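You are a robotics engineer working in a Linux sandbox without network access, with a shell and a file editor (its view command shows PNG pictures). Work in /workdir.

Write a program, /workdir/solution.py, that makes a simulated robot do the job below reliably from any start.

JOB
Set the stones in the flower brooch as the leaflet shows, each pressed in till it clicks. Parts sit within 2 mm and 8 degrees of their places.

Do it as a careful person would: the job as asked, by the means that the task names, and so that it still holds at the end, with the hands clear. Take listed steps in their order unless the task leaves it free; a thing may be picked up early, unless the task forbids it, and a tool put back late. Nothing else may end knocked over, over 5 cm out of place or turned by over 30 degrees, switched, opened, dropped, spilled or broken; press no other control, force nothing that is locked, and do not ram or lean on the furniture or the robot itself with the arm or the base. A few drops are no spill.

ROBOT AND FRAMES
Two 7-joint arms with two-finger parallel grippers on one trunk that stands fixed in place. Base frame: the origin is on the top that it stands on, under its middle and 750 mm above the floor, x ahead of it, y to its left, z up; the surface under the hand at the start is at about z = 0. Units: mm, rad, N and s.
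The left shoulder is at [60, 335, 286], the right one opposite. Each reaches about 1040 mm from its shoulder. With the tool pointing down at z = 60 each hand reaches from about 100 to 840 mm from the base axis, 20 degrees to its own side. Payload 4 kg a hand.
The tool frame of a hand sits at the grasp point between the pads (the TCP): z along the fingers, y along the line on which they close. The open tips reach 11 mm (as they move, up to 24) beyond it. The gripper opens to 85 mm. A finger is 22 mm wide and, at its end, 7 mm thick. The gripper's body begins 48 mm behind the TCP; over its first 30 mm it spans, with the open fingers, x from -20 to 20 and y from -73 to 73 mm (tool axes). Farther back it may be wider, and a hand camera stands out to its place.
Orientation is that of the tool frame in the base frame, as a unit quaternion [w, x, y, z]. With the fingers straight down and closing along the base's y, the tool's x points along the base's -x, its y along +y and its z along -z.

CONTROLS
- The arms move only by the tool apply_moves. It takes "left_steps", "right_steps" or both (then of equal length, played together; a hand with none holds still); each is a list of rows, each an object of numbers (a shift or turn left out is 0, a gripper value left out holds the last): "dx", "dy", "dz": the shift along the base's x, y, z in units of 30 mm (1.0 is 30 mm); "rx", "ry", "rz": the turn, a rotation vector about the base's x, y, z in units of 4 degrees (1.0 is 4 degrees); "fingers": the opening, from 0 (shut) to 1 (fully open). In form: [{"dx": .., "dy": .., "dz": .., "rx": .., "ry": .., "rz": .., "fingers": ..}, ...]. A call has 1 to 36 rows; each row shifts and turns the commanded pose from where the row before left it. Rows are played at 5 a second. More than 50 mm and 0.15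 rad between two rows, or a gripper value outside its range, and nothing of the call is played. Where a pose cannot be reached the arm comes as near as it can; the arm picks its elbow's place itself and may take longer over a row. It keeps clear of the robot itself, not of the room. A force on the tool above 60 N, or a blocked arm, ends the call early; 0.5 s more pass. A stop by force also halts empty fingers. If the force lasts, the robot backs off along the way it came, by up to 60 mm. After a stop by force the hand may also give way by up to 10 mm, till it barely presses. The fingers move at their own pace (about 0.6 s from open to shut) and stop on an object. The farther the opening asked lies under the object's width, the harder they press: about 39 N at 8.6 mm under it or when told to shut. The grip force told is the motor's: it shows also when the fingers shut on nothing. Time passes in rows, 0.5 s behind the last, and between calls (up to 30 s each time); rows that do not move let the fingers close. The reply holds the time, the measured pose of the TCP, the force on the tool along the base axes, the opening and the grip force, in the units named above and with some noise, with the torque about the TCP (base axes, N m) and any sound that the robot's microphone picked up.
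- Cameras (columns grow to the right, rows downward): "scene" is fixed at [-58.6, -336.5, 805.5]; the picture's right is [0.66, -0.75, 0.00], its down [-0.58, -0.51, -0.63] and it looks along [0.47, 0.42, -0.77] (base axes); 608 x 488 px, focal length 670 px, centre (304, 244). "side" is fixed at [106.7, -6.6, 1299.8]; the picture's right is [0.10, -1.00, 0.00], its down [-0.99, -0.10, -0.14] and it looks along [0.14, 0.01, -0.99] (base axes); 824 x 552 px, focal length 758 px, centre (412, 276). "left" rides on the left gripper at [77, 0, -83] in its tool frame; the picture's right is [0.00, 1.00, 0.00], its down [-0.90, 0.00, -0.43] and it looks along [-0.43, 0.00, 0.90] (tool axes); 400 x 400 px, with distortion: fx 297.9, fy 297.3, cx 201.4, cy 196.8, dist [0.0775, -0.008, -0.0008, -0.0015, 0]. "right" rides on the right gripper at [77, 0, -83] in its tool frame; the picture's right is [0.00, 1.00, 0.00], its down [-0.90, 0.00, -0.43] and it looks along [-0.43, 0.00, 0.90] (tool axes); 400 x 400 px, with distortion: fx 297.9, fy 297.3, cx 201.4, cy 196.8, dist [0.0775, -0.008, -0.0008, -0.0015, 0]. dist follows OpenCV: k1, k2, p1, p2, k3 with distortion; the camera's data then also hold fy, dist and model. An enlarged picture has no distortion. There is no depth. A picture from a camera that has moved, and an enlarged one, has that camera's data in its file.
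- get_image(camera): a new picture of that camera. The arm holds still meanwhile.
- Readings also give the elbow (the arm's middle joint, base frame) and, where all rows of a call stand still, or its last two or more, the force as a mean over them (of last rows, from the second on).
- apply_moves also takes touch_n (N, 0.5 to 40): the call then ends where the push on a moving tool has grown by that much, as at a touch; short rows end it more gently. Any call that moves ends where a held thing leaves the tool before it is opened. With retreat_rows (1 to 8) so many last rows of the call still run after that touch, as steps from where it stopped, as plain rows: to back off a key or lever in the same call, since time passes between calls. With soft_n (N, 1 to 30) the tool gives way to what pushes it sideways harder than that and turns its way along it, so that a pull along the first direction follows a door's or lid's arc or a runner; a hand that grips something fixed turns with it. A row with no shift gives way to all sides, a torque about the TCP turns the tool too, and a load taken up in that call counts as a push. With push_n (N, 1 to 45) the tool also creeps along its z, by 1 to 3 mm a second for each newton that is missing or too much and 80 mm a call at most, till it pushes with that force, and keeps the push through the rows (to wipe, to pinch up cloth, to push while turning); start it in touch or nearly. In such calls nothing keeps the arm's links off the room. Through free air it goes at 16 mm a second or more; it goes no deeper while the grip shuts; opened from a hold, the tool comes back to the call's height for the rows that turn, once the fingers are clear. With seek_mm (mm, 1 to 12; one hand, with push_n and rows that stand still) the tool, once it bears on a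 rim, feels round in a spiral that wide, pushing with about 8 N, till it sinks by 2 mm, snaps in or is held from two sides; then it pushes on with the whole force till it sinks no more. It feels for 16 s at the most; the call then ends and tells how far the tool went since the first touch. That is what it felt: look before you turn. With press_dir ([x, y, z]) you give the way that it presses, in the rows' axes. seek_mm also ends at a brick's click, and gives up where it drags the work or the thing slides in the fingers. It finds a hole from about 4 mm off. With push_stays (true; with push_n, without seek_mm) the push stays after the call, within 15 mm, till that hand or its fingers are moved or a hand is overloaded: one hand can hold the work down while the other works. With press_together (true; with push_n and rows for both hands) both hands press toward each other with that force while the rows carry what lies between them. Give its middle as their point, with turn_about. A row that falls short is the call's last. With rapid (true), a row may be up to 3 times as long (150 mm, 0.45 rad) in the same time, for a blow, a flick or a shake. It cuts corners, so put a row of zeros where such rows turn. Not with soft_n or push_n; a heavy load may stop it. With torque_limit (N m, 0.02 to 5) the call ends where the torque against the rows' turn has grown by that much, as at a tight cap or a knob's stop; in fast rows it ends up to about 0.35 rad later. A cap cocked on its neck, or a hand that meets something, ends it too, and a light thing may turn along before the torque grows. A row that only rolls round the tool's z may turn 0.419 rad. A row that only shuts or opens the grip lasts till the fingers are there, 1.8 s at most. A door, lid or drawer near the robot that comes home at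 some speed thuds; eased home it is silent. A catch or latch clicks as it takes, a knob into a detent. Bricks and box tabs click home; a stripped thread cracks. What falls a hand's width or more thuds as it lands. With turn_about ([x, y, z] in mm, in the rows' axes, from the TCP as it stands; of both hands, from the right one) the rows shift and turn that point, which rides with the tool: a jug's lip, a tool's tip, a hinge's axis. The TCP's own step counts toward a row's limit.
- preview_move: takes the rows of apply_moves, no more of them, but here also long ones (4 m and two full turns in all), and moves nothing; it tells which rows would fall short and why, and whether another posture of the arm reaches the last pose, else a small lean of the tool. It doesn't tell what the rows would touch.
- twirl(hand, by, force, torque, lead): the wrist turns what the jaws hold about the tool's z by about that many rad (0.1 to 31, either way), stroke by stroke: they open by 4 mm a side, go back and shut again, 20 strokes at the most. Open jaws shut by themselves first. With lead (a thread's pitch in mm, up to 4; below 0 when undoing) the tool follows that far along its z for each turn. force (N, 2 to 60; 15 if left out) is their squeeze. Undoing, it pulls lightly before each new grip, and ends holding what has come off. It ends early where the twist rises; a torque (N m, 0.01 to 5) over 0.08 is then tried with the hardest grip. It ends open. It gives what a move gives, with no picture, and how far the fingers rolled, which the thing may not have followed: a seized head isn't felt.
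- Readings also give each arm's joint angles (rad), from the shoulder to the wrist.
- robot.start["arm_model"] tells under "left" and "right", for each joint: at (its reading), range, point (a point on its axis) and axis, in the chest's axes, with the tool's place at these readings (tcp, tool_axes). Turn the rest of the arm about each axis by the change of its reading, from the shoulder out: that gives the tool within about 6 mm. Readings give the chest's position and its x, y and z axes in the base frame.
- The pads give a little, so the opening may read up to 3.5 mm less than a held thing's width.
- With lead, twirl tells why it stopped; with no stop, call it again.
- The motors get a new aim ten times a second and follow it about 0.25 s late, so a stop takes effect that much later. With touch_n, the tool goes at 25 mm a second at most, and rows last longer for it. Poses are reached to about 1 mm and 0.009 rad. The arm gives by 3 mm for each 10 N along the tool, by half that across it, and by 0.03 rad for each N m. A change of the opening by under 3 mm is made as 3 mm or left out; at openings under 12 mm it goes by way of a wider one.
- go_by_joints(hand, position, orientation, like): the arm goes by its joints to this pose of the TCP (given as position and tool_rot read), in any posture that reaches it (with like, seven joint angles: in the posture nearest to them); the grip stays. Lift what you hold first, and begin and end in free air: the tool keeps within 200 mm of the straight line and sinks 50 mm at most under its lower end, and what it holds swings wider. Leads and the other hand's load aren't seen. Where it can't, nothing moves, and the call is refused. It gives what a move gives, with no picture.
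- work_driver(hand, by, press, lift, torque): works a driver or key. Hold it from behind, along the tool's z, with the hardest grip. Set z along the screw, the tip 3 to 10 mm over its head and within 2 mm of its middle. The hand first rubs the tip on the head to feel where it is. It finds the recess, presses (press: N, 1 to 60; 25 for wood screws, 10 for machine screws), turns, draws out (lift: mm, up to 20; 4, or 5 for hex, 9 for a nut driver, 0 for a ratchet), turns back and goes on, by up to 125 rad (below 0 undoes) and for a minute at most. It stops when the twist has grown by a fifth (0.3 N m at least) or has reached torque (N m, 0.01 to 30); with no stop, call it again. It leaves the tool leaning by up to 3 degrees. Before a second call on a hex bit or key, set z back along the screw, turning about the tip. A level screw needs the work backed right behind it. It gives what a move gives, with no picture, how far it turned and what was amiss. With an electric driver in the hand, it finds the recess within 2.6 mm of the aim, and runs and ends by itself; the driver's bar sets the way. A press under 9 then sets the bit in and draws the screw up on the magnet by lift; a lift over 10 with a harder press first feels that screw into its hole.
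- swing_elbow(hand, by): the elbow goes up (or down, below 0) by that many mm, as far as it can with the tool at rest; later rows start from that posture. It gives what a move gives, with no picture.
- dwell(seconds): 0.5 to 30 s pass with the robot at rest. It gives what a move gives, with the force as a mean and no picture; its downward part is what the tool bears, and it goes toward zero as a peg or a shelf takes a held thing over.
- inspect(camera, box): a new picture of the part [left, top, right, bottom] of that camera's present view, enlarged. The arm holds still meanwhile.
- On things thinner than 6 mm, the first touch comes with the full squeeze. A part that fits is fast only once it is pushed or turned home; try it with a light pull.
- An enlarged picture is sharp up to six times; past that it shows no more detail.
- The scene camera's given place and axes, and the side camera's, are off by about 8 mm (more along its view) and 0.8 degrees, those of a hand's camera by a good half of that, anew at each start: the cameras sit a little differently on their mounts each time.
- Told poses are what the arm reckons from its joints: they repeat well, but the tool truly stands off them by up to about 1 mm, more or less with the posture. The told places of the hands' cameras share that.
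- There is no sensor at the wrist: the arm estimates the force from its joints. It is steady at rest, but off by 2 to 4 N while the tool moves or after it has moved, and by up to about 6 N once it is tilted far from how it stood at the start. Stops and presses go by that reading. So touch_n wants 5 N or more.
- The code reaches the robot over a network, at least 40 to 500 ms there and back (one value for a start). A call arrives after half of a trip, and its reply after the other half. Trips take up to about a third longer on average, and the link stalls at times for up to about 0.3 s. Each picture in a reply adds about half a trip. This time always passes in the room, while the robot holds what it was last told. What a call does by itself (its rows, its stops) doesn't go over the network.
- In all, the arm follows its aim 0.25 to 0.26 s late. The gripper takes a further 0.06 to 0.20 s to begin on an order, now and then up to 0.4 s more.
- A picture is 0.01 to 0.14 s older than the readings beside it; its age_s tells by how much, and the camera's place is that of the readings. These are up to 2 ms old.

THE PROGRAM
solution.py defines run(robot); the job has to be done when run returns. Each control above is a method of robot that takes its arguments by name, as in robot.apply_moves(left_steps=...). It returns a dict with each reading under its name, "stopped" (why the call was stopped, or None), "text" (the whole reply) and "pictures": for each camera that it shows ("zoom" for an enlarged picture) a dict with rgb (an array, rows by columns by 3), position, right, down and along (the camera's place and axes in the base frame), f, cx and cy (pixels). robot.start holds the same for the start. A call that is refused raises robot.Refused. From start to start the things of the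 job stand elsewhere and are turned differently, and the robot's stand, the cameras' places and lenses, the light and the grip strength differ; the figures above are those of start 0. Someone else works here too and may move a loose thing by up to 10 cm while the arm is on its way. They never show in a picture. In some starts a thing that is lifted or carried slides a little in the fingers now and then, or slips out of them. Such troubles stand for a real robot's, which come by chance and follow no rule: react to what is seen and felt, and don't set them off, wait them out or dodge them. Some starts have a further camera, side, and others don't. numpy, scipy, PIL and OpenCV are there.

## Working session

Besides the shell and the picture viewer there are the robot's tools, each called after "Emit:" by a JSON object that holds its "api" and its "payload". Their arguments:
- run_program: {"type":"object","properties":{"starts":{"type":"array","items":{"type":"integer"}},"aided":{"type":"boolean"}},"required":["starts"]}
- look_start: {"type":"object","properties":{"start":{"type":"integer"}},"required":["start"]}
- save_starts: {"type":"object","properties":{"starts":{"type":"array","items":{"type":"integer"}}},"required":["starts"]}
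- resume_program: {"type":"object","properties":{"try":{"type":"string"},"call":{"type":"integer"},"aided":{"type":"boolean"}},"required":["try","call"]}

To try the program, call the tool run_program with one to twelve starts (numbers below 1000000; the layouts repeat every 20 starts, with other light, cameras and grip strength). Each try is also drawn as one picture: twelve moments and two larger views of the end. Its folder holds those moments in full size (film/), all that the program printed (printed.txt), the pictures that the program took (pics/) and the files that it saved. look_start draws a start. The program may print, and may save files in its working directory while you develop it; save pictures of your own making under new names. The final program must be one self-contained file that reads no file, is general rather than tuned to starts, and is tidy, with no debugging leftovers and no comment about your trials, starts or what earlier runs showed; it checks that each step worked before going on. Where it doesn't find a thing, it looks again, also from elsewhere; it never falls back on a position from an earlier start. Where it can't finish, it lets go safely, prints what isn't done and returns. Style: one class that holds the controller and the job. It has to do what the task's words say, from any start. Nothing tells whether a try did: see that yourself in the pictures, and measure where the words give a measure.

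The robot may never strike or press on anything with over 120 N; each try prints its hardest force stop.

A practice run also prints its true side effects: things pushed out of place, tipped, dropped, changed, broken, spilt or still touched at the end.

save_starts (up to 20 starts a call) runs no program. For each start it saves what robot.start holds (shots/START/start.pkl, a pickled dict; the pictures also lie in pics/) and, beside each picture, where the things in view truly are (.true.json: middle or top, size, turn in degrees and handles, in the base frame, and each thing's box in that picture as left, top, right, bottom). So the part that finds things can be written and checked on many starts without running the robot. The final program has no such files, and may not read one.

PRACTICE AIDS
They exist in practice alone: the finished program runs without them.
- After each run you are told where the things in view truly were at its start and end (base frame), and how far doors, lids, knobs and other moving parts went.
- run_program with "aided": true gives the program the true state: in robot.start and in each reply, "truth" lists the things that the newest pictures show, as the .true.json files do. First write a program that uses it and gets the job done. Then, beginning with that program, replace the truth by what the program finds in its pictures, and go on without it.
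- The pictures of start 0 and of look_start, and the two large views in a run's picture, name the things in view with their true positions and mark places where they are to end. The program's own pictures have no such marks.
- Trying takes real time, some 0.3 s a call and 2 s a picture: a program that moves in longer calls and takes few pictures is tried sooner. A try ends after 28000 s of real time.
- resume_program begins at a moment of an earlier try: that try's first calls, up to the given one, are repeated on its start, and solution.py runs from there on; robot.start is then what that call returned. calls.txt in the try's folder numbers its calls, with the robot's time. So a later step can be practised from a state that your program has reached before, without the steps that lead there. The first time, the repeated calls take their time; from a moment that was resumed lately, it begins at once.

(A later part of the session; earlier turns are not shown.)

```bash
cd /workdir && sed -n 1,520p dev/core.py
```

```text
"""Sets the stones of the flower brooch in the order and places that the leaflet shows.

Lengths are in mm and angles in degrees. A hand's pose is [x, y, z, yaw, pitch] of the point
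between its fingertips; the pitch leans the wrist toward the yaw's direction, away from the camera.
"""
import itertools
from types import SimpleNamespace

import cv2
import numpy as np
from scipy.optimize import least_squares
from scipy.spatial.transform import Rotation

UP = np.array([0.0, 0.0, 1.0])

# The robot.
SIDE = {"left": 1, "right": -1}
SHOULDER = np.array([60.0, 335.0, 286.0])
UPPER_ARM, FOREARM, WRIST_TO_TIPS, TCP_TO_TIPS = 421.0, 314.0, 333.5, 24.0
CAMERA = np.array([77.0, 0.0, -107.0])
CAMERA_AXES = Rotation.from_euler("YZ", [-25.6, 90], degrees=True).as_matrix()
PARK = np.array([470.0, 380.0, 390.0, 40.0, 0.0])
BYWAY = np.array([360.0, 300.0, 150.0, 40.0, 10.0])
REST, REST_JOINTS = np.array([260.0, 80.0, 220.0, 128.0, 0.0]), [0.9, 0.15, 0.0, 1.95, 0.0, 1.05, 0.0]
FULL_OPENING = 85.0

# The work board, in the axes of the block on it; the leaflet leans back behind its far edge.
BOARD_MIDDLE, BOARD_HALF, BOARD_TOP = np.array([10.5, 0.0]), np.array([130.0, 250.0]), 12.0
BLOCK_HALF, BLOCK_TOP, BLOCK_EDGE = np.array([72.8, 57.85]), 28.0, 27.0
NEST = np.array([15.0, 0.0, BLOCK_TOP])
LEAFLET_FOOT, LEAFLET_LEAN, LEAFLET_TOP = 160.0, np.radians(25.0), 280.0

# The stones: half length and half width, hues, and heights above the flat back.
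STONE_HALF = {"pink": (9.0, 9.0), "purple": (9.0, 9.0), "amber": (11.0, 11.0), "green": (14.0, 7.8)}
STONE_HUE = {"pink": (305, 358), "purple": (248, 300), "amber": (28, 68), "green": (105, 172)}
STONE_HEIGHT, GIRDLE_MIDDLE = 12.5, 4.8

# The settings in the leaflet's order: stone, place from the flower's middle (the stem points
# along -x) and height of the rim. A stone's back rests CATCH_DEPTH below the rim until it clicks.
PETAL_RING = 28.75
SETTINGS = (
    [("pink", PETAL_RING * np.array([np.cos(a), np.sin(a)]), 7.3) for a in np.radians([30, 150, 270])]
    + [("purple", PETAL_RING * np.array([np.cos(a), np.sin(a)]), 7.3) for a in np.radians([90, 210, 330])]
    + [("amber", np.zeros(2), 10.3), ("green", np.array([-57.75, -20.8]), 7.3)]
)
CATCH_DEPTH, SEAT_DEPTH = 2.7, 4.0

# How much of a stone's facet pattern the pictures must bear out; the leans of the hand with which
# a stone is turned over; and how much work is left after it is laid down with a given tilt.
LEAST_MERIT, LEAST_CROWN = 12.0, 0.28
PITCHES = np.array([-45.0, -38, -30, -20, -10, 0, 10, 20, 30, 38, 45, 52])
LANDING_COST = ([0, 20, 45, 60, 75, 85, 95, 105, 120, 170, 180], [0, 0.8, 4, 9, 7, 6, 6.5, 10, 14, 13, 12])


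class BroochSetter:
    """The controller of both arms and the job."""

    def __init__(self, robot):
        self.robot = robot
        self.reply = robot.start
        self.snaps = 0
        self.pose, self.aim = {}, {}
        for hand in SIDE:
            tips, rot = self.measured(hand)
            self.aim[hand] = (tips, rot)
            self.pose[hand] = np.r_[tips, np.degrees(np.arctan2(-rot[0, 1], rot[1, 1])), 0.0]
        self.opening = dict.fromkeys(SIDE, FULL_OPENING)
        self.mount = {hand: np.zeros(6) for hand in SIDE}
        self.gains = {hand: np.ones(3, np.float32) for hand in SIDE}
        self.hand = None
        self.blocks = {}
        self.block = None
        self.frame = None
        self.leaflet = SimpleNamespace(way=np.array([1.0, 0.0, 0.0]), foot=LEAFLET_FOOT)
        self.loose = []
        self.dice = np.random.default_rng(0)
        self.cups = [SimpleNamespace(kind=kind, place=place, rim=rim, filled=False, tries=0)
                     for kind, place, rim in SETTINGS]

    # ---------------------------------------------------------------- geometry

    @staticmethod
    def unit(vectors):
        return vectors / np.maximum(np.linalg.norm(vectors, axis=-1, keepdims=True), 1e-9)

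    @staticmethod
    def turn(yaw):
        return Rotation.from_euler("z", yaw, degrees=True).as_matrix()

    @staticmethod
    def heading(vector):
        return np.degrees(np.arctan2(vector[..., 1], vector[..., 0]))

    @staticmethod
    def wrap(angle, period=360.0):
        return (angle + period / 2) % period - period / 2

    @staticmethod
    def tilt(rot):
        return float(np.degrees(np.arccos(np.clip(rot[2, 2], -1, 1))))

    @staticmethod
    def tool_axes(poses):
        return Rotation.from_euler("ZY", np.asarray(poses)[..., 3:] + [0, 180], degrees=True).as_matrix()

    @staticmethod
    def body(rot, origin, kind=None):
        return SimpleNamespace(rot=np.array(rot, float), origin=np.array(origin, float), kind=kind)

    @staticmethod
    def to_world(body, points):
        return np.asarray(points) @ body.rot.T + body.origin

    @staticmethod
    def to_body(body, points):
        return (np.asarray(points) - body.origin) @ body.rot

    @staticmethod
    def stone_rings(kind):
        """The corners of a stone, as five rings of twelve from its back up to its table."""
        half = np.array(STONE_HALF[kind])
        angles = np.radians(np.arange(12) * 30.0)
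        circle = np.c_[np.cos(angles), np.sin(angles)]
        profile = ((half - 1.2, 0.0), (half, 1.2), (half, 8.45), (0.84 * half, 10.8), (0.52 * half, STONE_HEIGHT))
        return np.array([np.c_[circle * size, np.full(12, z)] for size, z in profile])

    def stone_middle(self, stone):
        return self.to_world(stone, UP * STONE_HEIGHT / 2)

    def cup_point(self, cup, above_rim=0.0):
        return self.to_world(self.frame, np.r_[cup.place, cup.rim + above_rim])

    def support_height(self, point):
        """The top of the block, the board or the table under a point."""
        local = self.to_body(self.block, point)[:2]
        if (np.abs(local) < BLOCK_HALF).all():
            return BLOCK_TOP
        return BOARD_TOP if (np.abs(local - BOARD_MIDDLE) < BOARD_HALF).all() else 0.0

    # ---------------------------------------------------------------- clearance and reach

    def distance(self, points):
        """How far points are from the fixture, the leaflet, the robot's stand and the stones."""
        def prism(across, z, top):
            above = z - top
            return np.hypot(np.maximum(across, 0), np.maximum(above, 0)) + np.minimum(np.maximum(across, above), 0)

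        def rectangle(offsets, half):
            out = np.abs(offsets) - half
            return np.linalg.norm(np.maximum(out, 0), axis=-1) + np.minimum(out.max(-1), 0)

        shape, points = points.shape[:-1], points.reshape(-1, 3)
        x, y, z = points.T
        local = self.to_body(self.block, points)
        gap = np.min([
            z,
            prism(rectangle(local[:, :2] - BOARD_MIDDLE, BOARD_HALF), z, BOARD_TOP),
            prism(rectangle(local[:, :2], BLOCK_HALF), z, BLOCK_TOP),
            prism((self.leaflet.foot - local @ self.leaflet.way) * np.cos(LEAFLET_LEAN) + z * np.sin(LEAFLET_LEAN), z, LEAFLET_TOP),
            prism(np.hypot(x, y) - 52, z, 85),
            prism(rectangle(points[:, :2] - [-12, 0], [92, 30]), np.abs(z - 92), 13),
            np.hypot(x + (z - 100) * 0.25, y) - 22,
            prism(np.hypot(x - SHOULDER[0], np.abs(y) - SHOULDER[1]) - 60, z, 340),
        ], axis=0)
        low = np.flatnonzero(z < 75)
        near, gaps = self.to_body(self.frame, points[low]), [gap[low]]
        for cup in self.cups:
            half = np.array(STONE_HALF[cup.kind][::-1])
            offsets = near[:, :2] - cup.place
            radius = np.linalg.norm(offsets, axis=1)
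            across = radius - radius / np.maximum(np.linalg.norm(offsets / half, axis=1), 1e-6)
            gaps.append(prism(across - 3.0, near[:, 2], cup.rim))
            if cup.filled:
                above_back = near[:, 2] - cup.rim + SEAT_DEPTH
                gaps.append(prism(across + 0.5 * np.clip(above_back - 8.45, 0, 4), above_back, STONE_HEIGHT))
        for stone in self.loose:
            gaps.append(np.linalg.norm(points[low] - stone.middle, axis=1) - STONE_HALF[stone.kind][0] - 2.5)
        gap[low] = np.min(gaps, axis=0)
        return gap.reshape(shape)

    @staticmethod
    def hand_hull(opening):
        """Points on the outside of a hand, from its fingertips, and the margin that each needs."""
        half = opening / 2
        pads = [(x, half + y, 0) for x in (-11, -5.5, 0, 5.5, 11) for y in (0, 3.3, 6.6)]
        pads += [(x, half + y, back) for x in (-11, 11) for y in (0, 6.6) for back in (5, 11, 20, 30)]
        pads += [(x, half + 12, back) for x in (-8, 0, 8) for back in (6, 14, 28)]
        rest = [(x, half + y, back) for x in (-14, 14) for y, back in ((0, 40), (24, 42), (32, 52))]
        rest += [(x, y, back) for x in (-20, 20) for y in (0, 25, 45, 60 + opening / 6) for back in (72, 87, 102)]
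        rest += [(x, y, back) for x, y, backs in (
            (62, 15, (108, 135)), (80, 15, (100,)), (97, 15, (127,)), (-54, 16, (101, 122, 144)), (-36, 16, (101,)),
            (78, 47, (146, 196)), (78, 0, (146, 196))) for back in backs]
        rest += [(radius * np.cos(a), radius * np.sin(a), back) for a in np.radians(np.arange(0, 181, 36))
                 for radius, back in ((39, 112), (40, 150), (47, 200), (47, 260), (47, 330))]
        points = np.array(pads + rest, float) * [1, 1, -1]
        margins = np.r_[np.zeros(len(pads)), np.full(len(rest), 6.0)]
        return np.vstack([points, points * [1, -1, 1]]), np.tile(margins, 2)

    def clearance(self, poses, opening, load=None):
        """The least gap of the hand, and of the points that it carries, at each pose."""
        poses = np.atleast_2d(poses)
        if not len(poses):
            return np.zeros(0)
        points, margins = self.hand_hull(opening)
        if load is not None:
            points, margins = np.vstack([points, load]), np.r_[margins, np.zeros(len(load))]
        world = points @ self.tool_axes(poses).transpose(0, 2, 1) + poses[:, None, :3]
        return (self.distance(world) - margins).min(axis=1)

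    def posture(self, hand, poses):
        """The poses with the yaw that the last joint allows, and the strain of each (1 at a limit)."""
        poses = np.array(np.atleast_2d(poses), float)
        rot = self.tool_axes(poses)
        span = poses[:, :3] - WRIST_TO_TIPS * rot[:, :, 2] - SHOULDER * [1, SIDE[hand], 1]
        length = np.linalg.norm(span, axis=1, keepdims=True)
        along = span / length
        ahead = (UPPER_ARM ** 2 - FOREARM ** 2 + length ** 2) / (2 * length)
        elbow = along * ahead + self.unit(UP - along * along[:, 2:]) * np.sqrt(np.maximum(UPPER_ARM ** 2 - ahead ** 2, 0))
        to_elbow = np.einsum("ni,nij->nj", self.unit(elbow - span), rot)
        roll = SIDE[hand] * self.heading(to_elbow) % 360
        bend = np.degrees(np.arccos(np.clip(-to_elbow[:, 2], -1, 1)))
        middle = self.heading(span) + SIDE[hand] * roll
        poses[:, 3] = middle + self.wrap(poses[:, 3] - middle)
        slack = np.min([(length[:, 0] - 255) / 60, (700 - length[:, 0]) / 60, (170 - np.abs(roll - 180)) / 30,
                        (bend - 3) / 15, (114 - bend) / 12,
                        (np.linalg.norm(span - UP * UPPER_ARM, axis=1) - FOREARM - 15) / 50], axis=0)
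        return poses, np.maximum(1 - slack, 0)

    def backed_off(self, pose, height):
        """The pose drawn back along the fingers until the tips are at that height."""
        along = self.tool_axes(pose)[:, 2]
        return np.r_[pose[:3] + along * max(height - pose[2], 0) / along[2], pose[3:]]

    @staticmethod
    def between(start, goal, step, turn):
        change = goal - start
        angle = np.hypot(*change[3:])
        length = np.linalg.norm(change[:3]) + np.radians(angle) * TCP_TO_TIPS
        count = int(np.ceil(max(length / step, angle / turn, 1e-6)))
        return start + np.outer(np.arange(1, count + 1) / count, change)

    @staticmethod
    def sided(hand, pose):
        return pose * [1, SIDE[hand], 1, SIDE[hand], 1]

    def route(self, hand, start, goal, opening, load=None):
        """Waypoints from one pose to another, as low as is free and easy on the arm, or None."""
        options, least = [], max(self.posture(hand, [start, goal])[1].max(), 0.7)
        for height in (58, 85, 130, 200):
            out, back = self.backed_off(start, height), self.backed_off(goal, height)
            ends = np.vstack([self.between(start, out, 8, 8), self.between(goal, back, 8, 8)])
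            if self.clearance(ends, opening).min() < min(self.clearance([start, goal], opening).min(), 1.0) - 0.5:
                break
            hub = np.r_[self.block.origin[:2], max(height, 70), (out[3] + back[3]) / 2, 0.0]
            for middle in ([], [hub], [np.r_[self.sided(hand, BYWAY)[:3], hub[3:]]]):
                stops = [out] + middle + [back]
                line = np.vstack([out] + [self.between(a, b, 12, 6) for a, b in zip(stops, stops[1:])])
                if self.clearance(line, opening, load).min() > 5:
                    options.append((self.posture(hand, line)[1].max(), stops + [goal]))
                    if options[-1][0] < least + 0.1:
                        return options[-1][1]
        return min(options, key=lambda option: option[0])[1] if options else None

    # ---------------------------------------------------------------- motion

    def measured(self, hand):
        w, x, y, z = self.reply[hand + "_tool_rot"]
        rot = Rotation.from_quat([x, y, z, w]).as_matrix()
        return np.array(self.reply[hand + "_position"]) + TCP_TO_TIPS * rot[:, 2], rot

    def rows(self, hand, waypoints, step, turn, rest=0):
        """The rows that lead from the commanded pose through the waypoints."""
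        (tips, rot), pose, rows = self.aim[hand], self.pose[hand], []
        for goal in waypoints:
            for target in self.between(pose, goal, step, turn):
                new = self.tool_axes(target)
                shift = (target[:3] - tips - TCP_TO_TIPS * (new[:, 2] - rot[:, 2])) / 30
                spin = Rotation.from_matrix(new @ rot.T).as_rotvec(degrees=True) / 4
                if np.abs(np.r_[shift, spin]).max() > 1e-3:
                    rows.append(dict(zip(("dx", "dy", "dz", "rx", "ry", "rz"), np.r_[shift, spin].tolist())))
                    tips, rot = target[:3], new
            if rows and rows[-1]:
                rows += [{}] * rest
            pose = goal
        return rows

    def play(self, hand, rows, **options):
        """Plays rows and counts the clicks that are heard. False if they were stopped."""
        for first in range(0, len(rows), 36):
            self.reply = self.robot.apply_moves(**{hand + "_steps": rows[first:first + 36]}, **options)
            heard = [line for line in self.reply["text"].splitlines() if line.startswith("heard")]
            self.snaps += any("snap" in line or "click" in line for line in heard)
            if self.reply["stopped"]:
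                return False
        return True

    def take_up_pose(self, hand):
        """Makes the measured pose the one that further moves start from."""
        tips, rot = self.aim[hand] = self.measured(hand)
        yaw = self.pose[hand][3] + self.wrap(self.heading(rot[:, 1]) - 90 - self.pose[hand][3])
        self.pose[hand] = np.r_[tips, yaw, np.degrees(np.arctan2(rot[2, 0], -rot[2, 2]))]

    def move(self, hand, waypoints, step=42.0, **options):
        """Follows waypoints. True if the hand got to the last one."""
        start, goal = self.pose[hand], np.array(waypoints[-1], float)
        done = self.play(hand, self.rows(hand, waypoints, step, 7.5, rest=0 if options else 1), **options)
        (tips, rot), aimed = self.measured(hand), self.tool_axes(goal)
        if done and np.linalg.norm(tips - goal[:3]) < 3 and np.linalg.norm(rot - aimed) < 0.05:
            self.pose[hand], self.aim[hand] = goal, ((goal[:3] + tips) / 2, aimed)
            return True
        line = np.vstack([self.between(a, b, 20, 10) for a, b in zip([start] + waypoints, waypoints)])
        miss = np.linalg.norm(line[:, :3] - tips, axis=1) + 50 * np.linalg.norm(self.tool_axes(line) - rot, axis=(1, 2))
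        self.pose[hand] = line[miss.argmin()]
        self.take_up_pose(hand)
        return False

    def feel(self, hand, goal, force, step):
        """Moves toward a pose until it meets that force. Gives the way that was left."""
        if self.move(hand, [goal], step, touch_n=force):
            return 0.0
        return float(np.linalg.norm(self.pose[hand][:3] - goal[:3]))

    def can_follow(self, hand, waypoints):
        """Asks the robot whether the arm gets through the waypoints from where it stands."""
        for step, turn in ((45, 15), (90, 30), (200, 60)):
            rows = self.rows(hand, waypoints, step, turn)
            if len(rows) <= 36:
                break
        try:
            return not rows or "every row is in reach" in self.robot.preview_move(**{hand + "_steps": rows})["text"]
        except self.robot.Refused:
            return False

    def plan_path(self, hand, goals, opening, load=None):
        """Waypoints through the goals that are free and in reach, or None."""
        path = [self.pose[hand]]
        for goal in goals:
            leg = self.route(hand, path[-1], goal, opening, load)
            if leg is None:
                return None
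            path += leg
        return path[1:] if self.can_follow(hand, path[1:]) else None

    def travel(self, hand, goal, load=None):
        """Goes to a pose by a free route. True on arrival."""
        path = self.route(hand, self.pose[hand], goal, self.opening[hand], load)
        return path is not None and self.move(hand, path, 42.0 if load is None else 28.0)

    def set_fingers(self, hand, opening):
        if abs(opening - self.opening[hand]) > 0.5:
            self.opening[hand] = opening
            self.play(hand, [{"fingers": float(np.clip(opening / FULL_OPENING, 0, 1))}, {}])
        return self.reply[hand + "_grip_width"]

    def park(self, hand):
        """Takes a hand high up on its own side."""
        goal = self.sided(hand, PARK)
        if np.abs(self.pose[hand] - goal).max() > 1 and not (self.block and self.travel(hand, goal)):
            self.move(hand, [self.backed_off(self.pose[hand], 110 if self.block else LEAFLET_TOP + 40)])
            if not (self.block and self.travel(hand, goal)) and self.pose[hand][2] > LEAFLET_TOP:
                self.move(hand, [goal])

    def mend_posture(self, hand):
        """Brings an arm that has wound itself up back to the posture with the elbow on top."""
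        joints, goal = self.reply[hand + "_joint angles"], self.sided(hand, REST)
        if joints[1] > -0.1 and abs(joints[0]) < 2.5 and abs(joints[2]) < 1.7 and abs(joints[4]) < 2.2:
            return
        self.travel(hand, np.r_[goal[:3], self.pose[hand][3], 0])
        if self.pose[hand][2] > 150:
            rot = self.tool_axes(goal)
            try:
                self.reply = self.robot.go_by_joints(
                    hand=hand, position=(goal[:3] - TCP_TO_TIPS * rot[:, 2]).tolist(),
                    orientation=np.roll(Rotation.from_matrix(rot).as_quat(), 1).tolist(), like=REST_JOINTS)
                self.pose[hand] = goal
            except self.robot.Refused:
                pass
            self.take_up_pose(hand)

    def use(self, hand):
        """Parks the other hand, and takes over this one's measure of the fixture."""
        self.park("left" if hand == "right" else "right")
        if hand != self.hand and hand in self.blocks:
            block, place = self.blocks[hand], self.to_body(self.block, self.frame.origin)
            self.frame, self.block = self.body(block.rot @ self.block.rot.T @ self.frame.rot, self.to_world(block, place)), block
        self.hand = hand
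        if self.block:
            self.mend_posture(hand)

    # ---------------------------------------------------------------- pictures

    def mounted(self, view, mount):
        """The view with the camera's place corrected for how it sits on the hand."""
        view.axes = view.told_axes @ Rotation.from_rotvec(mount[:3]).as_matrix()
        view.eye = view.told_eye + view.told_axes @ mount[3:]
        return view

    def look(self, hand, point=None, radius=0.0):
        """A picture from a hand: all that it sees, or enlarged around a point."""
        lens = self.robot.start["pictures"][hand]
        size = lens["rgb"].shape[0]
        box = [0, 0, size, size]
        if point is not None:
            tips, rot = self.measured(hand)
            view = self.mounted(SimpleNamespace(told_axes=rot @ CAMERA_AXES, told_eye=tips + rot @ CAMERA), self.mount[hand])
            ray = (point - view.eye) @ view.axes
            side = int(np.clip(2 * radius * lens["f"] / max(ray[2], 1), size / 6 + 1, size))
            slope = ray[:2] / max(ray[2], 1)
            middle = slope * (1 + lens["dist"][0] * min(slope @ slope, 1)) * lens["f"] + [lens["cx"], lens["cy"]]
            left, top = (int(value) for value in np.clip(middle - side / 2, 0, size - side))
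            box = [left, top, left + side, top + side]
        picture = self.robot.inspect(camera=hand, box=box)["pictures"]["zoom"]
        rgb = picture["rgb"].astype(np.float32)
        if point is None and hand not in self.blocks:
            lit = rgb[(rgb.min(axis=2) > 40) & (rgb.max(axis=2) < 240)]
            if len(lit):
                self.gains[hand] = 1 / np.median(lit / lit.mean(axis=1, keepdims=True), axis=0)
        axes = Rotation.from_matrix(np.c_[picture["right"], picture["down"], picture["along"]]).as_matrix()
        view = SimpleNamespace(rgb=cv2.GaussianBlur(rgb * self.gains[hand], (0, 0), 0.8), f=picture["f"],
                               centre=np.array([picture["cx"], picture["cy"]]) - 0.5,
                               told_axes=axes, told_eye=np.array(picture["position"], float))
        view.shades = cv2.GaussianBlur(np.sqrt(view.rgb + 4), (0, 0), 0.8)
        view.grain = max(np.median(np.linalg.norm(view.shades[:, 3:] - view.shades[:, :-3], axis=2)), 0.03)
        return self.mounted(view, self.mount[hand])

    @staticmethod
    def project(view, points):
        rays = (points - view.eye) @ view.axes
        return rays[..., :2] / np.maximum(rays[..., 2:], 1e-3) * view.f + view.centre

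    def rays(self, view, pixels):
        slopes = (np.asarray(pixels, float) - view.centre) / view.f
        return self.unit(np.concatenate([slopes, np.ones_like(slopes[..., :1])], axis=-1) @ view.axes.T)

    def on_level(self, view, pixels, height):
        rays = self.rays(view, pixels)
        return view.eye + rays * (height - view.eye[2]) / np.minimum(rays[..., 2:], -1e-3)

    @staticmethod
    def inside(view, pixels, border=3.0):
        return ((pixels > border) & (pixels < np.array(view.rgb.shape[1::-1]) - 1 - border)).all(axis=-1)

    def sample(self, view, image, points):
        pixels = self.project(view, points).astype(np.float32)
        return cv2.remap(image, pixels[..., 0], pixels[..., 1], cv2.INTER_LINEAR, borderMode=cv2.BORDER_REPLICATE)

    @staticmethod
    def level_grid(xs, ys, height):
        x, y = np.meshgrid(xs, ys)
        return np.dstack([x, y, np.full_like(x, height)])

    @staticmethod
    def goldness(view):
        red, blue = view.rgb[..., 0], view.rgb[..., 2]
        return np.clip(((red - blue) / (red + 10) - 0.2) / 0.25, 0, 1)

    @staticmethod
    def colour_mask(view, kind):
        hue, saturation, value = cv2.split(cv2.cvtColor(view.rgb, cv2.COLOR_RGB2HSV))
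        low, high = STONE_HUE[kind]
        vivid = saturation * value / (value + 12) > (0.38 if kind == "amber" else 0.27)
        return ((hue > low) & (hue < high) & vivid).astype(np.uint8)

    def camera_pose(self, point, distance, yaw, pitch, slant):
        """The pose from which the camera sees a point that far off, slanted toward the fingers."""
        rot = self.tool_axes([0, 0, 0, yaw, pitch])
        ray = np.array([-np.sin(np.radians(slant)), 0, np.cos(np.radians(slant))])
        return np.r_[point - rot @ (CAMERA + distance * ray), yaw, pitch]

    # ---------------------------------------------------------------- the block, and the cameras' mounts

    def spot_block(self, view):
        """The pale block with the gold frame on the dark board, roughly, or None."""
        xs, ys = np.arange(-20.0, 620, 2), np.arange(-400.0, 400, 2)
        grid = self.level_grid(xs, ys, BLOCK_TOP + 2)
        image = self.sample(view, np.dstack([np.log(view.rgb.mean(axis=2) + 10), self.goldness(view)]), grid)
        patch = self.level_grid(np.arange(-92.0, 93, 2), np.arange(-92.0, 93, 2), 0.0)
        best = (0.6, None)
        for yaw in range(0, 360, 5):
            local = (patch @ self.turn(yaw))[..., :2]
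            gold = np.any([np.linalg.norm((local - NEST[:2] - cup.place) / np.add(STONE_HALF[cup.kind][::-1], 3), axis=2) < 1
                           for cup in self.cups], axis=0)
            template = np.dstack([(np.abs(local) < BLOCK_HALF).all(axis=2), gold]).astype(np.float32)
            _, score, _, (column, row) = cv2.minMaxLoc(cv2.matchTemplate(image, template, cv2.TM_CCOEFF_NORMED))
            if score > best[0]:
                best = (score, self.body(self.turn(yaw), [xs[column] + 92, ys[row] + 92, 0.0]))
        return best[1]

    def block_edges(self, view, reach):
        """Pixels on the edges of the block's top that stand against the dark board, and their outward ways."""
        eye, half = self.to_body(self.block, view.eye), np.r_[BLOCK_HALF, 0]
        sides = [way for way in np.array([[1, 0, 0], [0, 1, 0], [-1, 0, 0], [0, -1, 0]]) if eye @ way < np.abs(way) @ half]
        ways = np.repeat(sides, 12, axis=0)
        along = np.tile(np.linspace(-0.85, 0.85, 12), len(sides))[:, None] * np.cross(UP, ways)
        points = self.to_world(self.block, (ways + along) * half + UP * BLOCK_EDGE)
        outward, offsets = ways @ self.block.rot.T, np.arange(-reach, reach, 0.2)
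        profiles = self.sample(view, view.rgb, points[:, None] + offsets[:, None] * outward[:, None]).mean(axis=2)
        falls = np.maximum(profiles[:, :-2] - profiles[:, 2:], 0) ** 3 + 1e-9
        falls *= np.abs(offsets[1:-1] - offsets[1:-1][falls.argmax(axis=1), None]) < 2
        pixels = self.project(view, points + outward * (falls @ offsets[1:-1] / falls.sum(axis=1))[:, None])
        clear = (profiles[:, -1] < 0.7 * profiles.max(axis=1)) & self.inside(view, pixels)
        return pixels[clear], ways[clear]

    def fit_block(self, hand, views):
        """Fits the block's place and the camera's mount to the block's edges. Gives the misfit."""
        def misfit(values):
            block, errors = self.body(self.turn(values[6]), values[7:]), []
            for view, (pixels, ways) in zip(views, edges):
                local = self.to_body(block, self.on_level(self.mounted(view, values[:6]), pixels, values[9] + BLOCK_EDGE))
                errors.append((local * ways).sum(axis=1) - np.abs(ways[:, :2]) @ BLOCK_HALF)
            return np.r_[np.concatenate(errors), values[:3] * 30, values[3:6] * 0.06, values[9] * 4]

        for reach in (20, 6, 2.5):
            edges = [self.block_edges(view, reach) for view in views]
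            if min(len(pixels) for pixels, _ in edges) < 12:
                return np.inf
            guess = np.r_[self.mount[hand], self.heading(self.block.rot[:, 0]), self.block.origin]
            fit = least_squares(misfit, guess, loss="soft_l1", f_scale=0.3, x_scale="jac")
            errors = np.abs(misfit(fit.x)[:-7])
            self.mount[hand], self.block = fit.x[:6], self.body(self.turn(fit.x[6]), fit.x[7:])
```

```bash
cd /workdir && sed -n 520,860p dev/core.py
```

```text
            self.mount[hand], self.block = fit.x[:6], self.body(self.turn(fit.x[6]), fit.x[7:])
        return np.percentile(errors, 85)

    def calibrate(self, hand):
        """Looks at the block from several sides until the camera's mount is known."""
        views, middle = [], self.to_world(self.block, UP * BLOCK_TOP)
        for yaw, pitch, distance, slant, aside in (
                (20, 25, 340, 25, 95), (20, -12, 210, 15, 0), (100, 10, 320, 8, -90), (190, -12, 330, 25, 90),
                (190, 22, 200, 22, 0), (130, 0, 210, 20, 0), (60, 25, 240, 20, 0), (60, -12, 300, 20, -70), (230, -5, 250, 20, 0)):
            point = middle + self.turn(SIDE[hand] * yaw)[:, 1] * SIDE[hand] * aside
            (pose,), (strain,) = self.posture(hand, self.camera_pose(point, distance, SIDE[hand] * yaw, pitch, slant))
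            if strain < 1 and self.plan_path(hand, [pose], FULL_OPENING) and self.travel(hand, pose):
                views.append(self.look(hand, middle, 105))
                if self.fit_block(hand, views) < 0.5 and len(views) >= 6:
                    self.blocks[hand] = self.block
                    return True
        return False

    def measure_leaflet(self, view):
        """Finds the line where the white leaflet meets the table behind the board."""
        xs, ys = np.arange(LEAFLET_FOOT - 8, LEAFLET_FOOT + 55, 0.5), np.arange(-130.0, 131, 5)
        best = 0.04
        for yaw in np.arange(-7, 7.1, 0.5):
            points = self.to_world(self.block, self.level_grid(xs, ys, 0.0) @ self.turn(yaw).T)
            shades = np.log(self.sample(view, view.rgb, points).mean(axis=2) + 10)
            rises = np.percentile(shades[:, 8:] - shades[:, :-8], 40, axis=0)
            if rises.max() > best:
                best, self.leaflet = rises.max(), SimpleNamespace(way=self.turn(yaw)[:, 0], foot=xs[rises.argmax() + 4] - 1.5)

    def look_down(self, hand, x, y, yaw=10.0):
        """A wide view of the table around a point from high up, or None."""
        poses = [self.camera_pose(np.array([x, y, 0.0]), 430, SIDE[hand] * yaw, pitch, pitch) for pitch in (25, 35, 45, 10)]
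        poses, strain = self.posture(hand, poses)
        pose = poses[np.argmin(strain + [0, 0.1, 0.3, 0.3])]
        return self.look(hand) if (self.travel(hand, pose) if self.block else self.move(hand, [pose])) else None

    def find_block(self, hand):
        """Looks for the block from above, from one place after another, and calibrates the camera on it."""
        self.use(hand)
        self.set_fingers(hand, FULL_OPENING)
        for x, y in ((310, 20), (260, 120), (370, 100), (230, -40)):
            view = self.look_down(hand, x, SIDE[hand] * y)
            block = view and self.spot_block(view)
            if block:
                self.block, self.frame = block, self.body(block.rot, self.to_world(block, NEST))
                if self.calibrate(hand):
                    self.frame = self.body(self.block.rot, self.to_world(self.block, NEST))
                    self.measure_leaflet(self.mounted(view, self.mount[hand]))
                    return
            self.park(hand)
        raise RuntimeError(f"the {hand} hand's camera does not find the brooch's block")

    # ---------------------------------------------------------------- fitting shapes to edges

    def edge_profiles(self, view, image, points, tangents, reach):
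        """What the image shows across each edge, with the normals and offsets that were scanned."""
        normals = self.unit(np.cross(tangents, points - view.eye))
        offsets = np.linspace(-reach, reach, 25)
        scan = points[:, None] + offsets[:, None] * normals[:, None]
        profiles = np.mean([self.sample(view, image, scan + along * tangents[:, None]) for along in (-0.35, 0, 0.35)], axis=0)
        return normals, offsets, profiles, self.inside(view, self.project(view, points))

    def fit_edges(self, body, find_edges, reaches, stiffness):
        """Shifts and turns a body until its edges lie on those found in the pictures."""
        total = np.zeros(6)
        for reach in reaches:
            points, normals, offsets, weights = find_edges(body, reach)
            system = np.c_[normals, np.cross(points - body.origin, normals)]
            change, trust = np.zeros(6), weights
            for _ in range(4):
                weighted = system.T * trust
                change = np.linalg.solve(weighted @ system + np.diag(stiffness), weighted @ offsets - stiffness * total)
                trust = weights / (1 + ((offsets - system @ change) / (0.25 * reach)) ** 2)
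            total += change
            body = self.body(Rotation.from_rotvec(change[3:]).as_matrix() @ body.rot, body.origin + change[:3], body.kind)
        body.support = float(trust.sum())
        return body

    def frame_edges(self, view, frame, reach):
        """Where the settings' outlines pass from gold to the block behind them."""
        angles = np.radians(np.arange(0, 360, 7.5))
        circle = np.c_[np.cos(angles), np.sin(angles)]
        eye, points, tangents = self.to_body(frame, view.eye), [], []
        for cup in self.cups:
            for wall, height, far in ((3.2, cup.rim - 0.5, True), (2.55, 0.3, False)):
                half = np.add(STONE_HALF[cup.kind][::-1], wall)
                ring = np.c_[cup.place + circle * half, np.full(len(circle), height)]
                facing = ((ring - eye)[:, :2] * circle / half).sum(axis=1) > 0
                points.append(ring[facing == far])
                tangents.append(np.c_[circle[:, ::-1] * half * [-1, 1], np.zeros(len(circle))][facing == far])
        points, tangents = self.to_world(frame, np.vstack(points)), self.unit(np.vstack(tangents)) @ frame.rot.T
        normals, offsets, profiles, inside = self.edge_profiles(view, view.gold, points, -tangents, reach)
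        falls = np.maximum(-np.diff(profiles, axis=1), 0)
        found = falls @ (offsets[1:] + offsets[:-1]) / 2 / (falls.sum(axis=1) + 1e-6)
        weights = np.clip(profiles[:, :3].mean(axis=1) - profiles[:, -3:].mean(axis=1) - 0.3, 0, 0.5) / 0.5
        return points, normals, found, weights * inside * self.in_sight(view, points)

    def in_sight(self, view, points):
        """Which points of the frame are hidden neither by the fingers nor by stones in it."""
        slopes = (self.project(view, points) - view.centre) / view.f
        seen = (slopes[:, 1] < 0.04) | (np.abs(slopes[:, 0]) > 0.22 + 1.2 * np.maximum(slopes[:, 1] - 0.2, 0))
        sight = self.unit(view.eye - points)
        for cup in self.cups:
            if cup.filled:
                offsets = self.cup_point(cup, 2.0) - points
                miss = np.linalg.norm(np.cross(offsets, sight), axis=1)
                seen &= miss > STONE_HALF[cup.kind][1] + 2.0
        return seen

    def measure_frame(self, view):
        """Measures the frame, which has some play in its nest. False if it is not seen there."""
        view.gold = self.goldness(view)
        level = self.body(self.turn(self.heading(self.frame.rot[:, 0])), np.r_[self.frame.origin[:2], self.block.origin[2] + BLOCK_TOP])
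        frame = self.fit_edges(level, lambda body, reach: self.frame_edges(view, body, reach),
                               (4.0, 3.0, 2.0, 1.5, 1.0, 1.0), np.array([0.02, 0.02, 3.0, 3e4, 3e4, 30.0]))
        if frame.support < 25:
            return False
        self.frame = frame
        return True

    def visible_edges(self, view, stone):
        """Points on the edges of a stone's facets that face the camera, and the edges' directions."""
        rings = self.stone_rings(stone.kind)
        following, eye = np.roll(rings, -1, axis=1), self.to_body(stone, view.eye)
        facets = np.cross(following[:-1] - rings[:-1], rings[1:] - rings[:-1])
        front = ((eye - rings[:-1]) * facets).sum(axis=2) > 0
        ribs = front | np.roll(front, 1, axis=1)
        ribs[0] = False
        front = np.vstack([np.full(12, eye[2] < 0), front, np.full(12, eye[2] > STONE_HEIGHT)])
        hoops = front[:-1] | front[1:]
        starts = self.to_world(stone, np.vstack([rings[hoops], rings[:-1][ribs]]))
        ends = self.to_world(stone, np.vstack([following[hoops], rings[1:][ribs]]))
        return np.vstack([starts + part * (ends - starts) for part in (0.3, 0.7)]), np.tile(self.unit(ends - starts), (2, 1))

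    @staticmethod
    def edge_strength(view, steps):
        return np.clip(np.linalg.norm(steps, axis=-1) / view.grain - 2.5, 0, 4) / 4

    def stone_edges(self, views, stone, reach):
        """Where the pictures show the visible edges of a stone's facets."""
        found = []
        for view in views:
            points, tangents = self.visible_edges(view, stone)
            normals, offsets, profiles, inside = self.edge_profiles(view, view.shades, points, tangents, reach)
            lag = max(1, round(0.12 / (offsets[1] - offsets[0])))
            steps, offsets = profiles[:, 2 * lag:] - profiles[:, :-2 * lag], offsets[lag:-lag]
            best = (np.linalg.norm(steps, axis=2) * np.exp(-(offsets / reach) ** 2)).argmax(axis=1)
            found.append((points, normals, offsets[best], self.edge_strength(view, steps[np.arange(len(best)), best]) * inside))
        return [np.concatenate(part) for part in zip(*found)]

    def shifted_onto_edges(self, view, stone, span):
        """The stone, shifted across the line of sight to where the picture has the most of its edges."""
        points, tangents = self.visible_edges(view, stone)
        normals = 0.2 * self.unit(np.cross(tangents, points - view.eye))
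        sight, steps = self.unit(stone.origin - view.eye), np.arange(-span, span + 0.1, 0.25)
        across = self.unit(np.cross(view.axes[:, 1], sight))
        shifts = np.array(list(itertools.product(steps, steps))) @ [across, np.cross(sight, across)]
        scan = points + shifts[:, None]
        steps = self.sample(view, view.shades, scan + normals) - self.sample(view, view.shades, scan - normals)
        return self.body(stone.rot, stone.origin + shifts[self.edge_strength(view, steps).sum(axis=1).argmax()], stone.kind)

    def track_stone(self, views, stone, reaches=(0.8, 0.6, 0.4, 0.3), stiffness=(0.05, 0.05, 0.05, 2, 2, 2)):
        """Refines a stone's pose, and notes how much of its facet pattern and of its crown the pictures bear out."""
        stone = self.fit_edges(stone, lambda body, reach: self.stone_edges(views, body, reach), reaches, np.array(stiffness))
        points, _, offsets, weights = self.stone_edges(views, stone, 0.6)
        hits = weights * np.exp(-0.5 * (offsets / 0.15) ** 2)
        on_crown = self.to_body(stone, points)[:, 2] > 10.9
        stone.merit = ((hits - 0.25).sum() + (hits[on_crown] - 0.35).sum()) / len(views)
        stone.crown = hits[on_crown].sum() / max(on_crown.sum(), 1)
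        return stone

    def stone_outline(self, view, kind, near):
        """The convex outline, in pixels, of the patch of that colour nearest to a point, or None."""
        scale = view.f / np.linalg.norm(near - view.eye)
        mask = cv2.morphologyEx(self.colour_mask(view, kind), cv2.MORPH_OPEN, np.ones((3, 3), np.uint8))
        mask = cv2.morphologyEx(mask, cv2.MORPH_CLOSE, np.ones((7, 7), np.uint8))
        contours = [c for c in cv2.findContours(mask, cv2.RETR_EXTERNAL, cv2.CHAIN_APPROX_SIMPLE)[0]
                    if cv2.contourArea(c) > 60 * scale ** 2]
        pixel = tuple(self.project(view, near).tolist())
        if not contours:
            return None
        return cv2.convexHull(max(contours, key=lambda c: cv2.pointPolygonTest(c, pixel, True)))[:, 0].astype(float)

    def stone_pose(self, views, kind, near):
        """The pose of a stone that lies any way up near a point, or None."""
        normals, limits = [], []
        ways = np.c_[np.cos(np.arange(32) * np.pi / 16), np.sin(np.arange(32) * np.pi / 16)]
        for view in views:
            outline = self.stone_outline(view, kind, near)
            if outline is None:
                return None
            extent = ((outline - view.centre) @ ways.T).max(axis=0) / view.f
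            planes = self.unit(np.c_[ways, -extent]) @ view.axes.T
            normals.append(planes)
            limits.append(planes @ view.eye)
        normals, limits = np.vstack(normals), np.concatenate(limits)
        spins = range(0, 180 if kind == "green" else 30, 10)
        angles = np.array(list(itertools.product(range(0, 360, 15), range(0, 181, 15), spins)), float)
        rots = Rotation.from_euler("ZYZ", angles, degrees=True).as_matrix()
        corners = self.stone_rings(kind).reshape(-1, 3)
        rest = np.array([limits - (corners @ (normals @ rot).T).max(axis=0) for rot in rots])
        origins = rest @ np.linalg.pinv(normals).T
        misfits = np.sqrt(1 + ((rest - origins @ normals.T) / 0.2) ** 2).mean(axis=1)
        fits = []
        for low, high in ((0, 0), (15, 60), (75, 105), (120, 165), (180, 180)):
            group = np.flatnonzero((angles[:, 1] >= low) & (angles[:, 1] <= high))
            chosen = []
            for index in group[np.argsort(misfits[group])]:
                if all(np.abs(np.abs(rots[index].T @ rots[other]).diagonal()).min() < 0.99 for other in chosen):
                    chosen.append(index)
                    fits.append(self.track_stone(views, self.body(rots[index], origins[index], kind), (1.6, 1.2, 0.8, 0.6, 0.4, 0.3)))
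                    if len(chosen) == 3:
                        break
        stone = max(fits, key=lambda fit: fit.merit)
        for _ in range(2):
            alone = [self.track_stone([view], self.shifted_onto_edges(view, stone, 1.0), stiffness=(1, 1, 1, 5, 5, 5)) for view in views]
            shifts = np.array([self.stone_middle(fit) for fit in alone]) - self.stone_middle(stone)
            for view, shift in zip(views, shifts):
                view.eye = view.eye - shift + shifts.mean(axis=0)
            stone = self.track_stone(views, stone)
        return stone

    # ---------------------------------------------------------------- finding the loose stones

    def spot_stones(self, view):
        """The patches of a stone's colour and size in a wide view that are not part of the brooch."""
        found = []
        for kind in STONE_HALF:
            mask = cv2.morphologyEx(self.colour_mask(view, kind), cv2.MORPH_CLOSE, np.ones((3, 3), np.uint8))
            for contour in cv2.findContours(mask, cv2.RETR_EXTERNAL, cv2.CHAIN_APPROX_NONE)[0]:
                pixel, radius = cv2.minEnclosingCircle(contour)
                height = self.support_height(self.on_level(view, pixel, BOARD_TOP + 7))
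                middle = self.on_level(view, pixel, height + (10 if height == BLOCK_TOP else 7))
                scale = ((middle - view.eye) @ view.axes[:, 2]) / view.f
                area = cv2.contourArea(cv2.convexHull(contour)) * scale ** 2
                if not (70 < area < 750 and radius * scale < 21 and self.inside(view, np.array(pixel), radius)):
                    continue
                is_set = any(np.linalg.norm((middle - self.cup_point(cup))[:2]) < 9 for cup in self.cups if cup.filled)
                is_gold = kind == "amber" and height == BLOCK_TOP
                beyond = self.to_body(self.block, middle) @ self.leaflet.way - self.leaflet.foot
                if not is_set and not is_gold and beyond < 25:
                    found.append(self.spot(kind, middle, max(beyond, 0) / 10))
        return found

    @staticmethod
    def spot(kind, middle, doubt):
        return SimpleNamespace(kind=kind, middle=middle, doubt=doubt)

    def note_stones(self, view):
        """Brings the list of loose stones up to date with a wide view."""
        for spot in self.spot_stones(view):
            twins = [other for other in self.loose
                     if other.kind == spot.kind and np.linalg.norm((other.middle - spot.middle)[:2]) < 14]
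            if twins:
                twins[0].middle = spot.middle
            else:
                self.loose.append(spot)

    def survey(self, hand, shift=0.0):
        """Looks down on a hand's half of the table."""
        self.use(hand)
        self.set_fingers(hand, 0.0)
        x, y = self.block.origin[:2]
        for ahead in (x + 120 - shift, 170 - shift):
            view = self.look_down(hand, ahead, y / 3 + SIDE[hand] * (120 + shift), 10 + abs(shift))
            if view:
                self.note_stones(view)

    def hands_for(self, point):
        """Both hands, the one first that reaches a point with more ease."""
        def effort(hand):
            span = np.linalg.norm(point[:2] - SHOULDER[:2] * [1, SIDE[hand]])
            return max(span - 450, 3 * (340 - span), 0) + 25 * (hand != self.hand)

        return sorted(SIDE, key=effort)

    def viewpoints(self, hand, middle):
        """Pairs of free poses from which a hand's camera sees a point from two directions, the best first."""
        options = []
        for yaw, pitch in itertools.product(range(0, 360, 15), (0, 15, -12, 28)):
            pair, strain = self.posture(hand, [self.camera_pose(middle, 180, yaw, pitch, 0),
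                                               self.camera_pose(middle, 195, yaw, pitch, 35)])
            eyes = pair[:, :3] + self.tool_axes(pair) @ CAMERA
            sight = middle + self.unit(eyes - middle)[:, None] * np.arange(12, 150, 6)[:, None]
            hidden = max(0, 11 - self.distance(sight).min())
            if strain.max() < 1 and abs(pair[0, 3] - pair[1, 3]) < 1:
                swing = abs(pair[0, 3] - self.pose[hand][3])
                options.append((2 * strain.max() + abs(pitch) / 20 + hidden / 3 + swing / 200 + self.dice.random() / 3, pair))
        return (pair for _, pair in sorted(options, key=lambda option: option[0]) if self.clearance(pair, 60.0).min() > 8)

    def examine(self, spot):
        """Looks closely at a spotted stone and takes it off the list. Gives its pose, or None."""
        self.loose = [other for other in self.loose if other is not spot]
        middle = spot.middle
        for hand in self.hands_for(middle):
            self.use(hand)
            pair = next((pair for pair in itertools.islice(self.viewpoints(hand, middle), 10) if self.plan_path(hand, pair, 60.0)), None)
            if pair is None or not self.travel(hand, pair[0]):
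                continue
            self.set_fingers(hand, 60.0)
            self.note_stones(self.look(hand))
            near = [other.middle for other in self.loose if other.kind == spot.kind and np.linalg.norm(other.middle - middle) < 20]
            if not near and self.support_height(middle) < BLOCK_TOP:
                return None
            middle = min(near, key=lambda other: np.linalg.norm(other - spot.middle), default=middle)
            self.loose = [other for other in self.loose if np.linalg.norm(other.middle - middle) > 8]
            views = [self.look(hand, middle, 21)]
            if self.travel(hand, pair[1]):
                stone = self.stone_pose(views + [self.look(hand, middle, 21)], spot.kind, middle)
                if stone and (stone.merit > LEAST_MERIT or near and spot.doubt > 0.4):
                    stone.doubt = spot.doubt
                    return self.settled(stone)
                if not near:
                    return None
                break
        self.loose.append(self.spot(spot.kind, middle, max(spot.doubt, 0) + 0.5))
        return None

    def settled(self, stone):
        """The stone's pose, with its height drawn toward that of what it lies on."""
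        corners = self.to_world(stone, self.stone_rings(stone.kind).reshape(-1, 3))
        gap = min(corner[2] - self.support_height(corner) for corner in corners)
        if abs(gap) < (1.5 if self.support_height(stone.origin) == BLOCK_TOP else 3.5):
            stone.origin = stone.origin - 0.75 * gap * UP
        self.leaflet.foot = max(self.leaflet.foot, (self.to_body(self.block, corners) @ self.leaflet.way).max() - 2)
        return stone

    def find_stone(self, cup):
        """The pose of a loose stone for a setting, or None. Looks round again when the list has none."""
        for shift in (0, 45, -45, 90):
            for hand in self.hands_for(self.block.origin):
                if any(spot.kind == cup.kind and spot.doubt < 1 for spot in self.loose):
                    break
                self.survey(hand, shift)
            spots = [spot for spot in self.loose if spot.kind == cup.kind]
            if spots:
                return self.examine(min(spots, key=lambda spot: spot.doubt + np.linalg.norm(spot.middle - self.block.origin) / 1000))
        raise RuntimeError(f"no loose {cup.kind} stone is to be seen")

    # ---------------------------------------------------------------- planning grasps
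```

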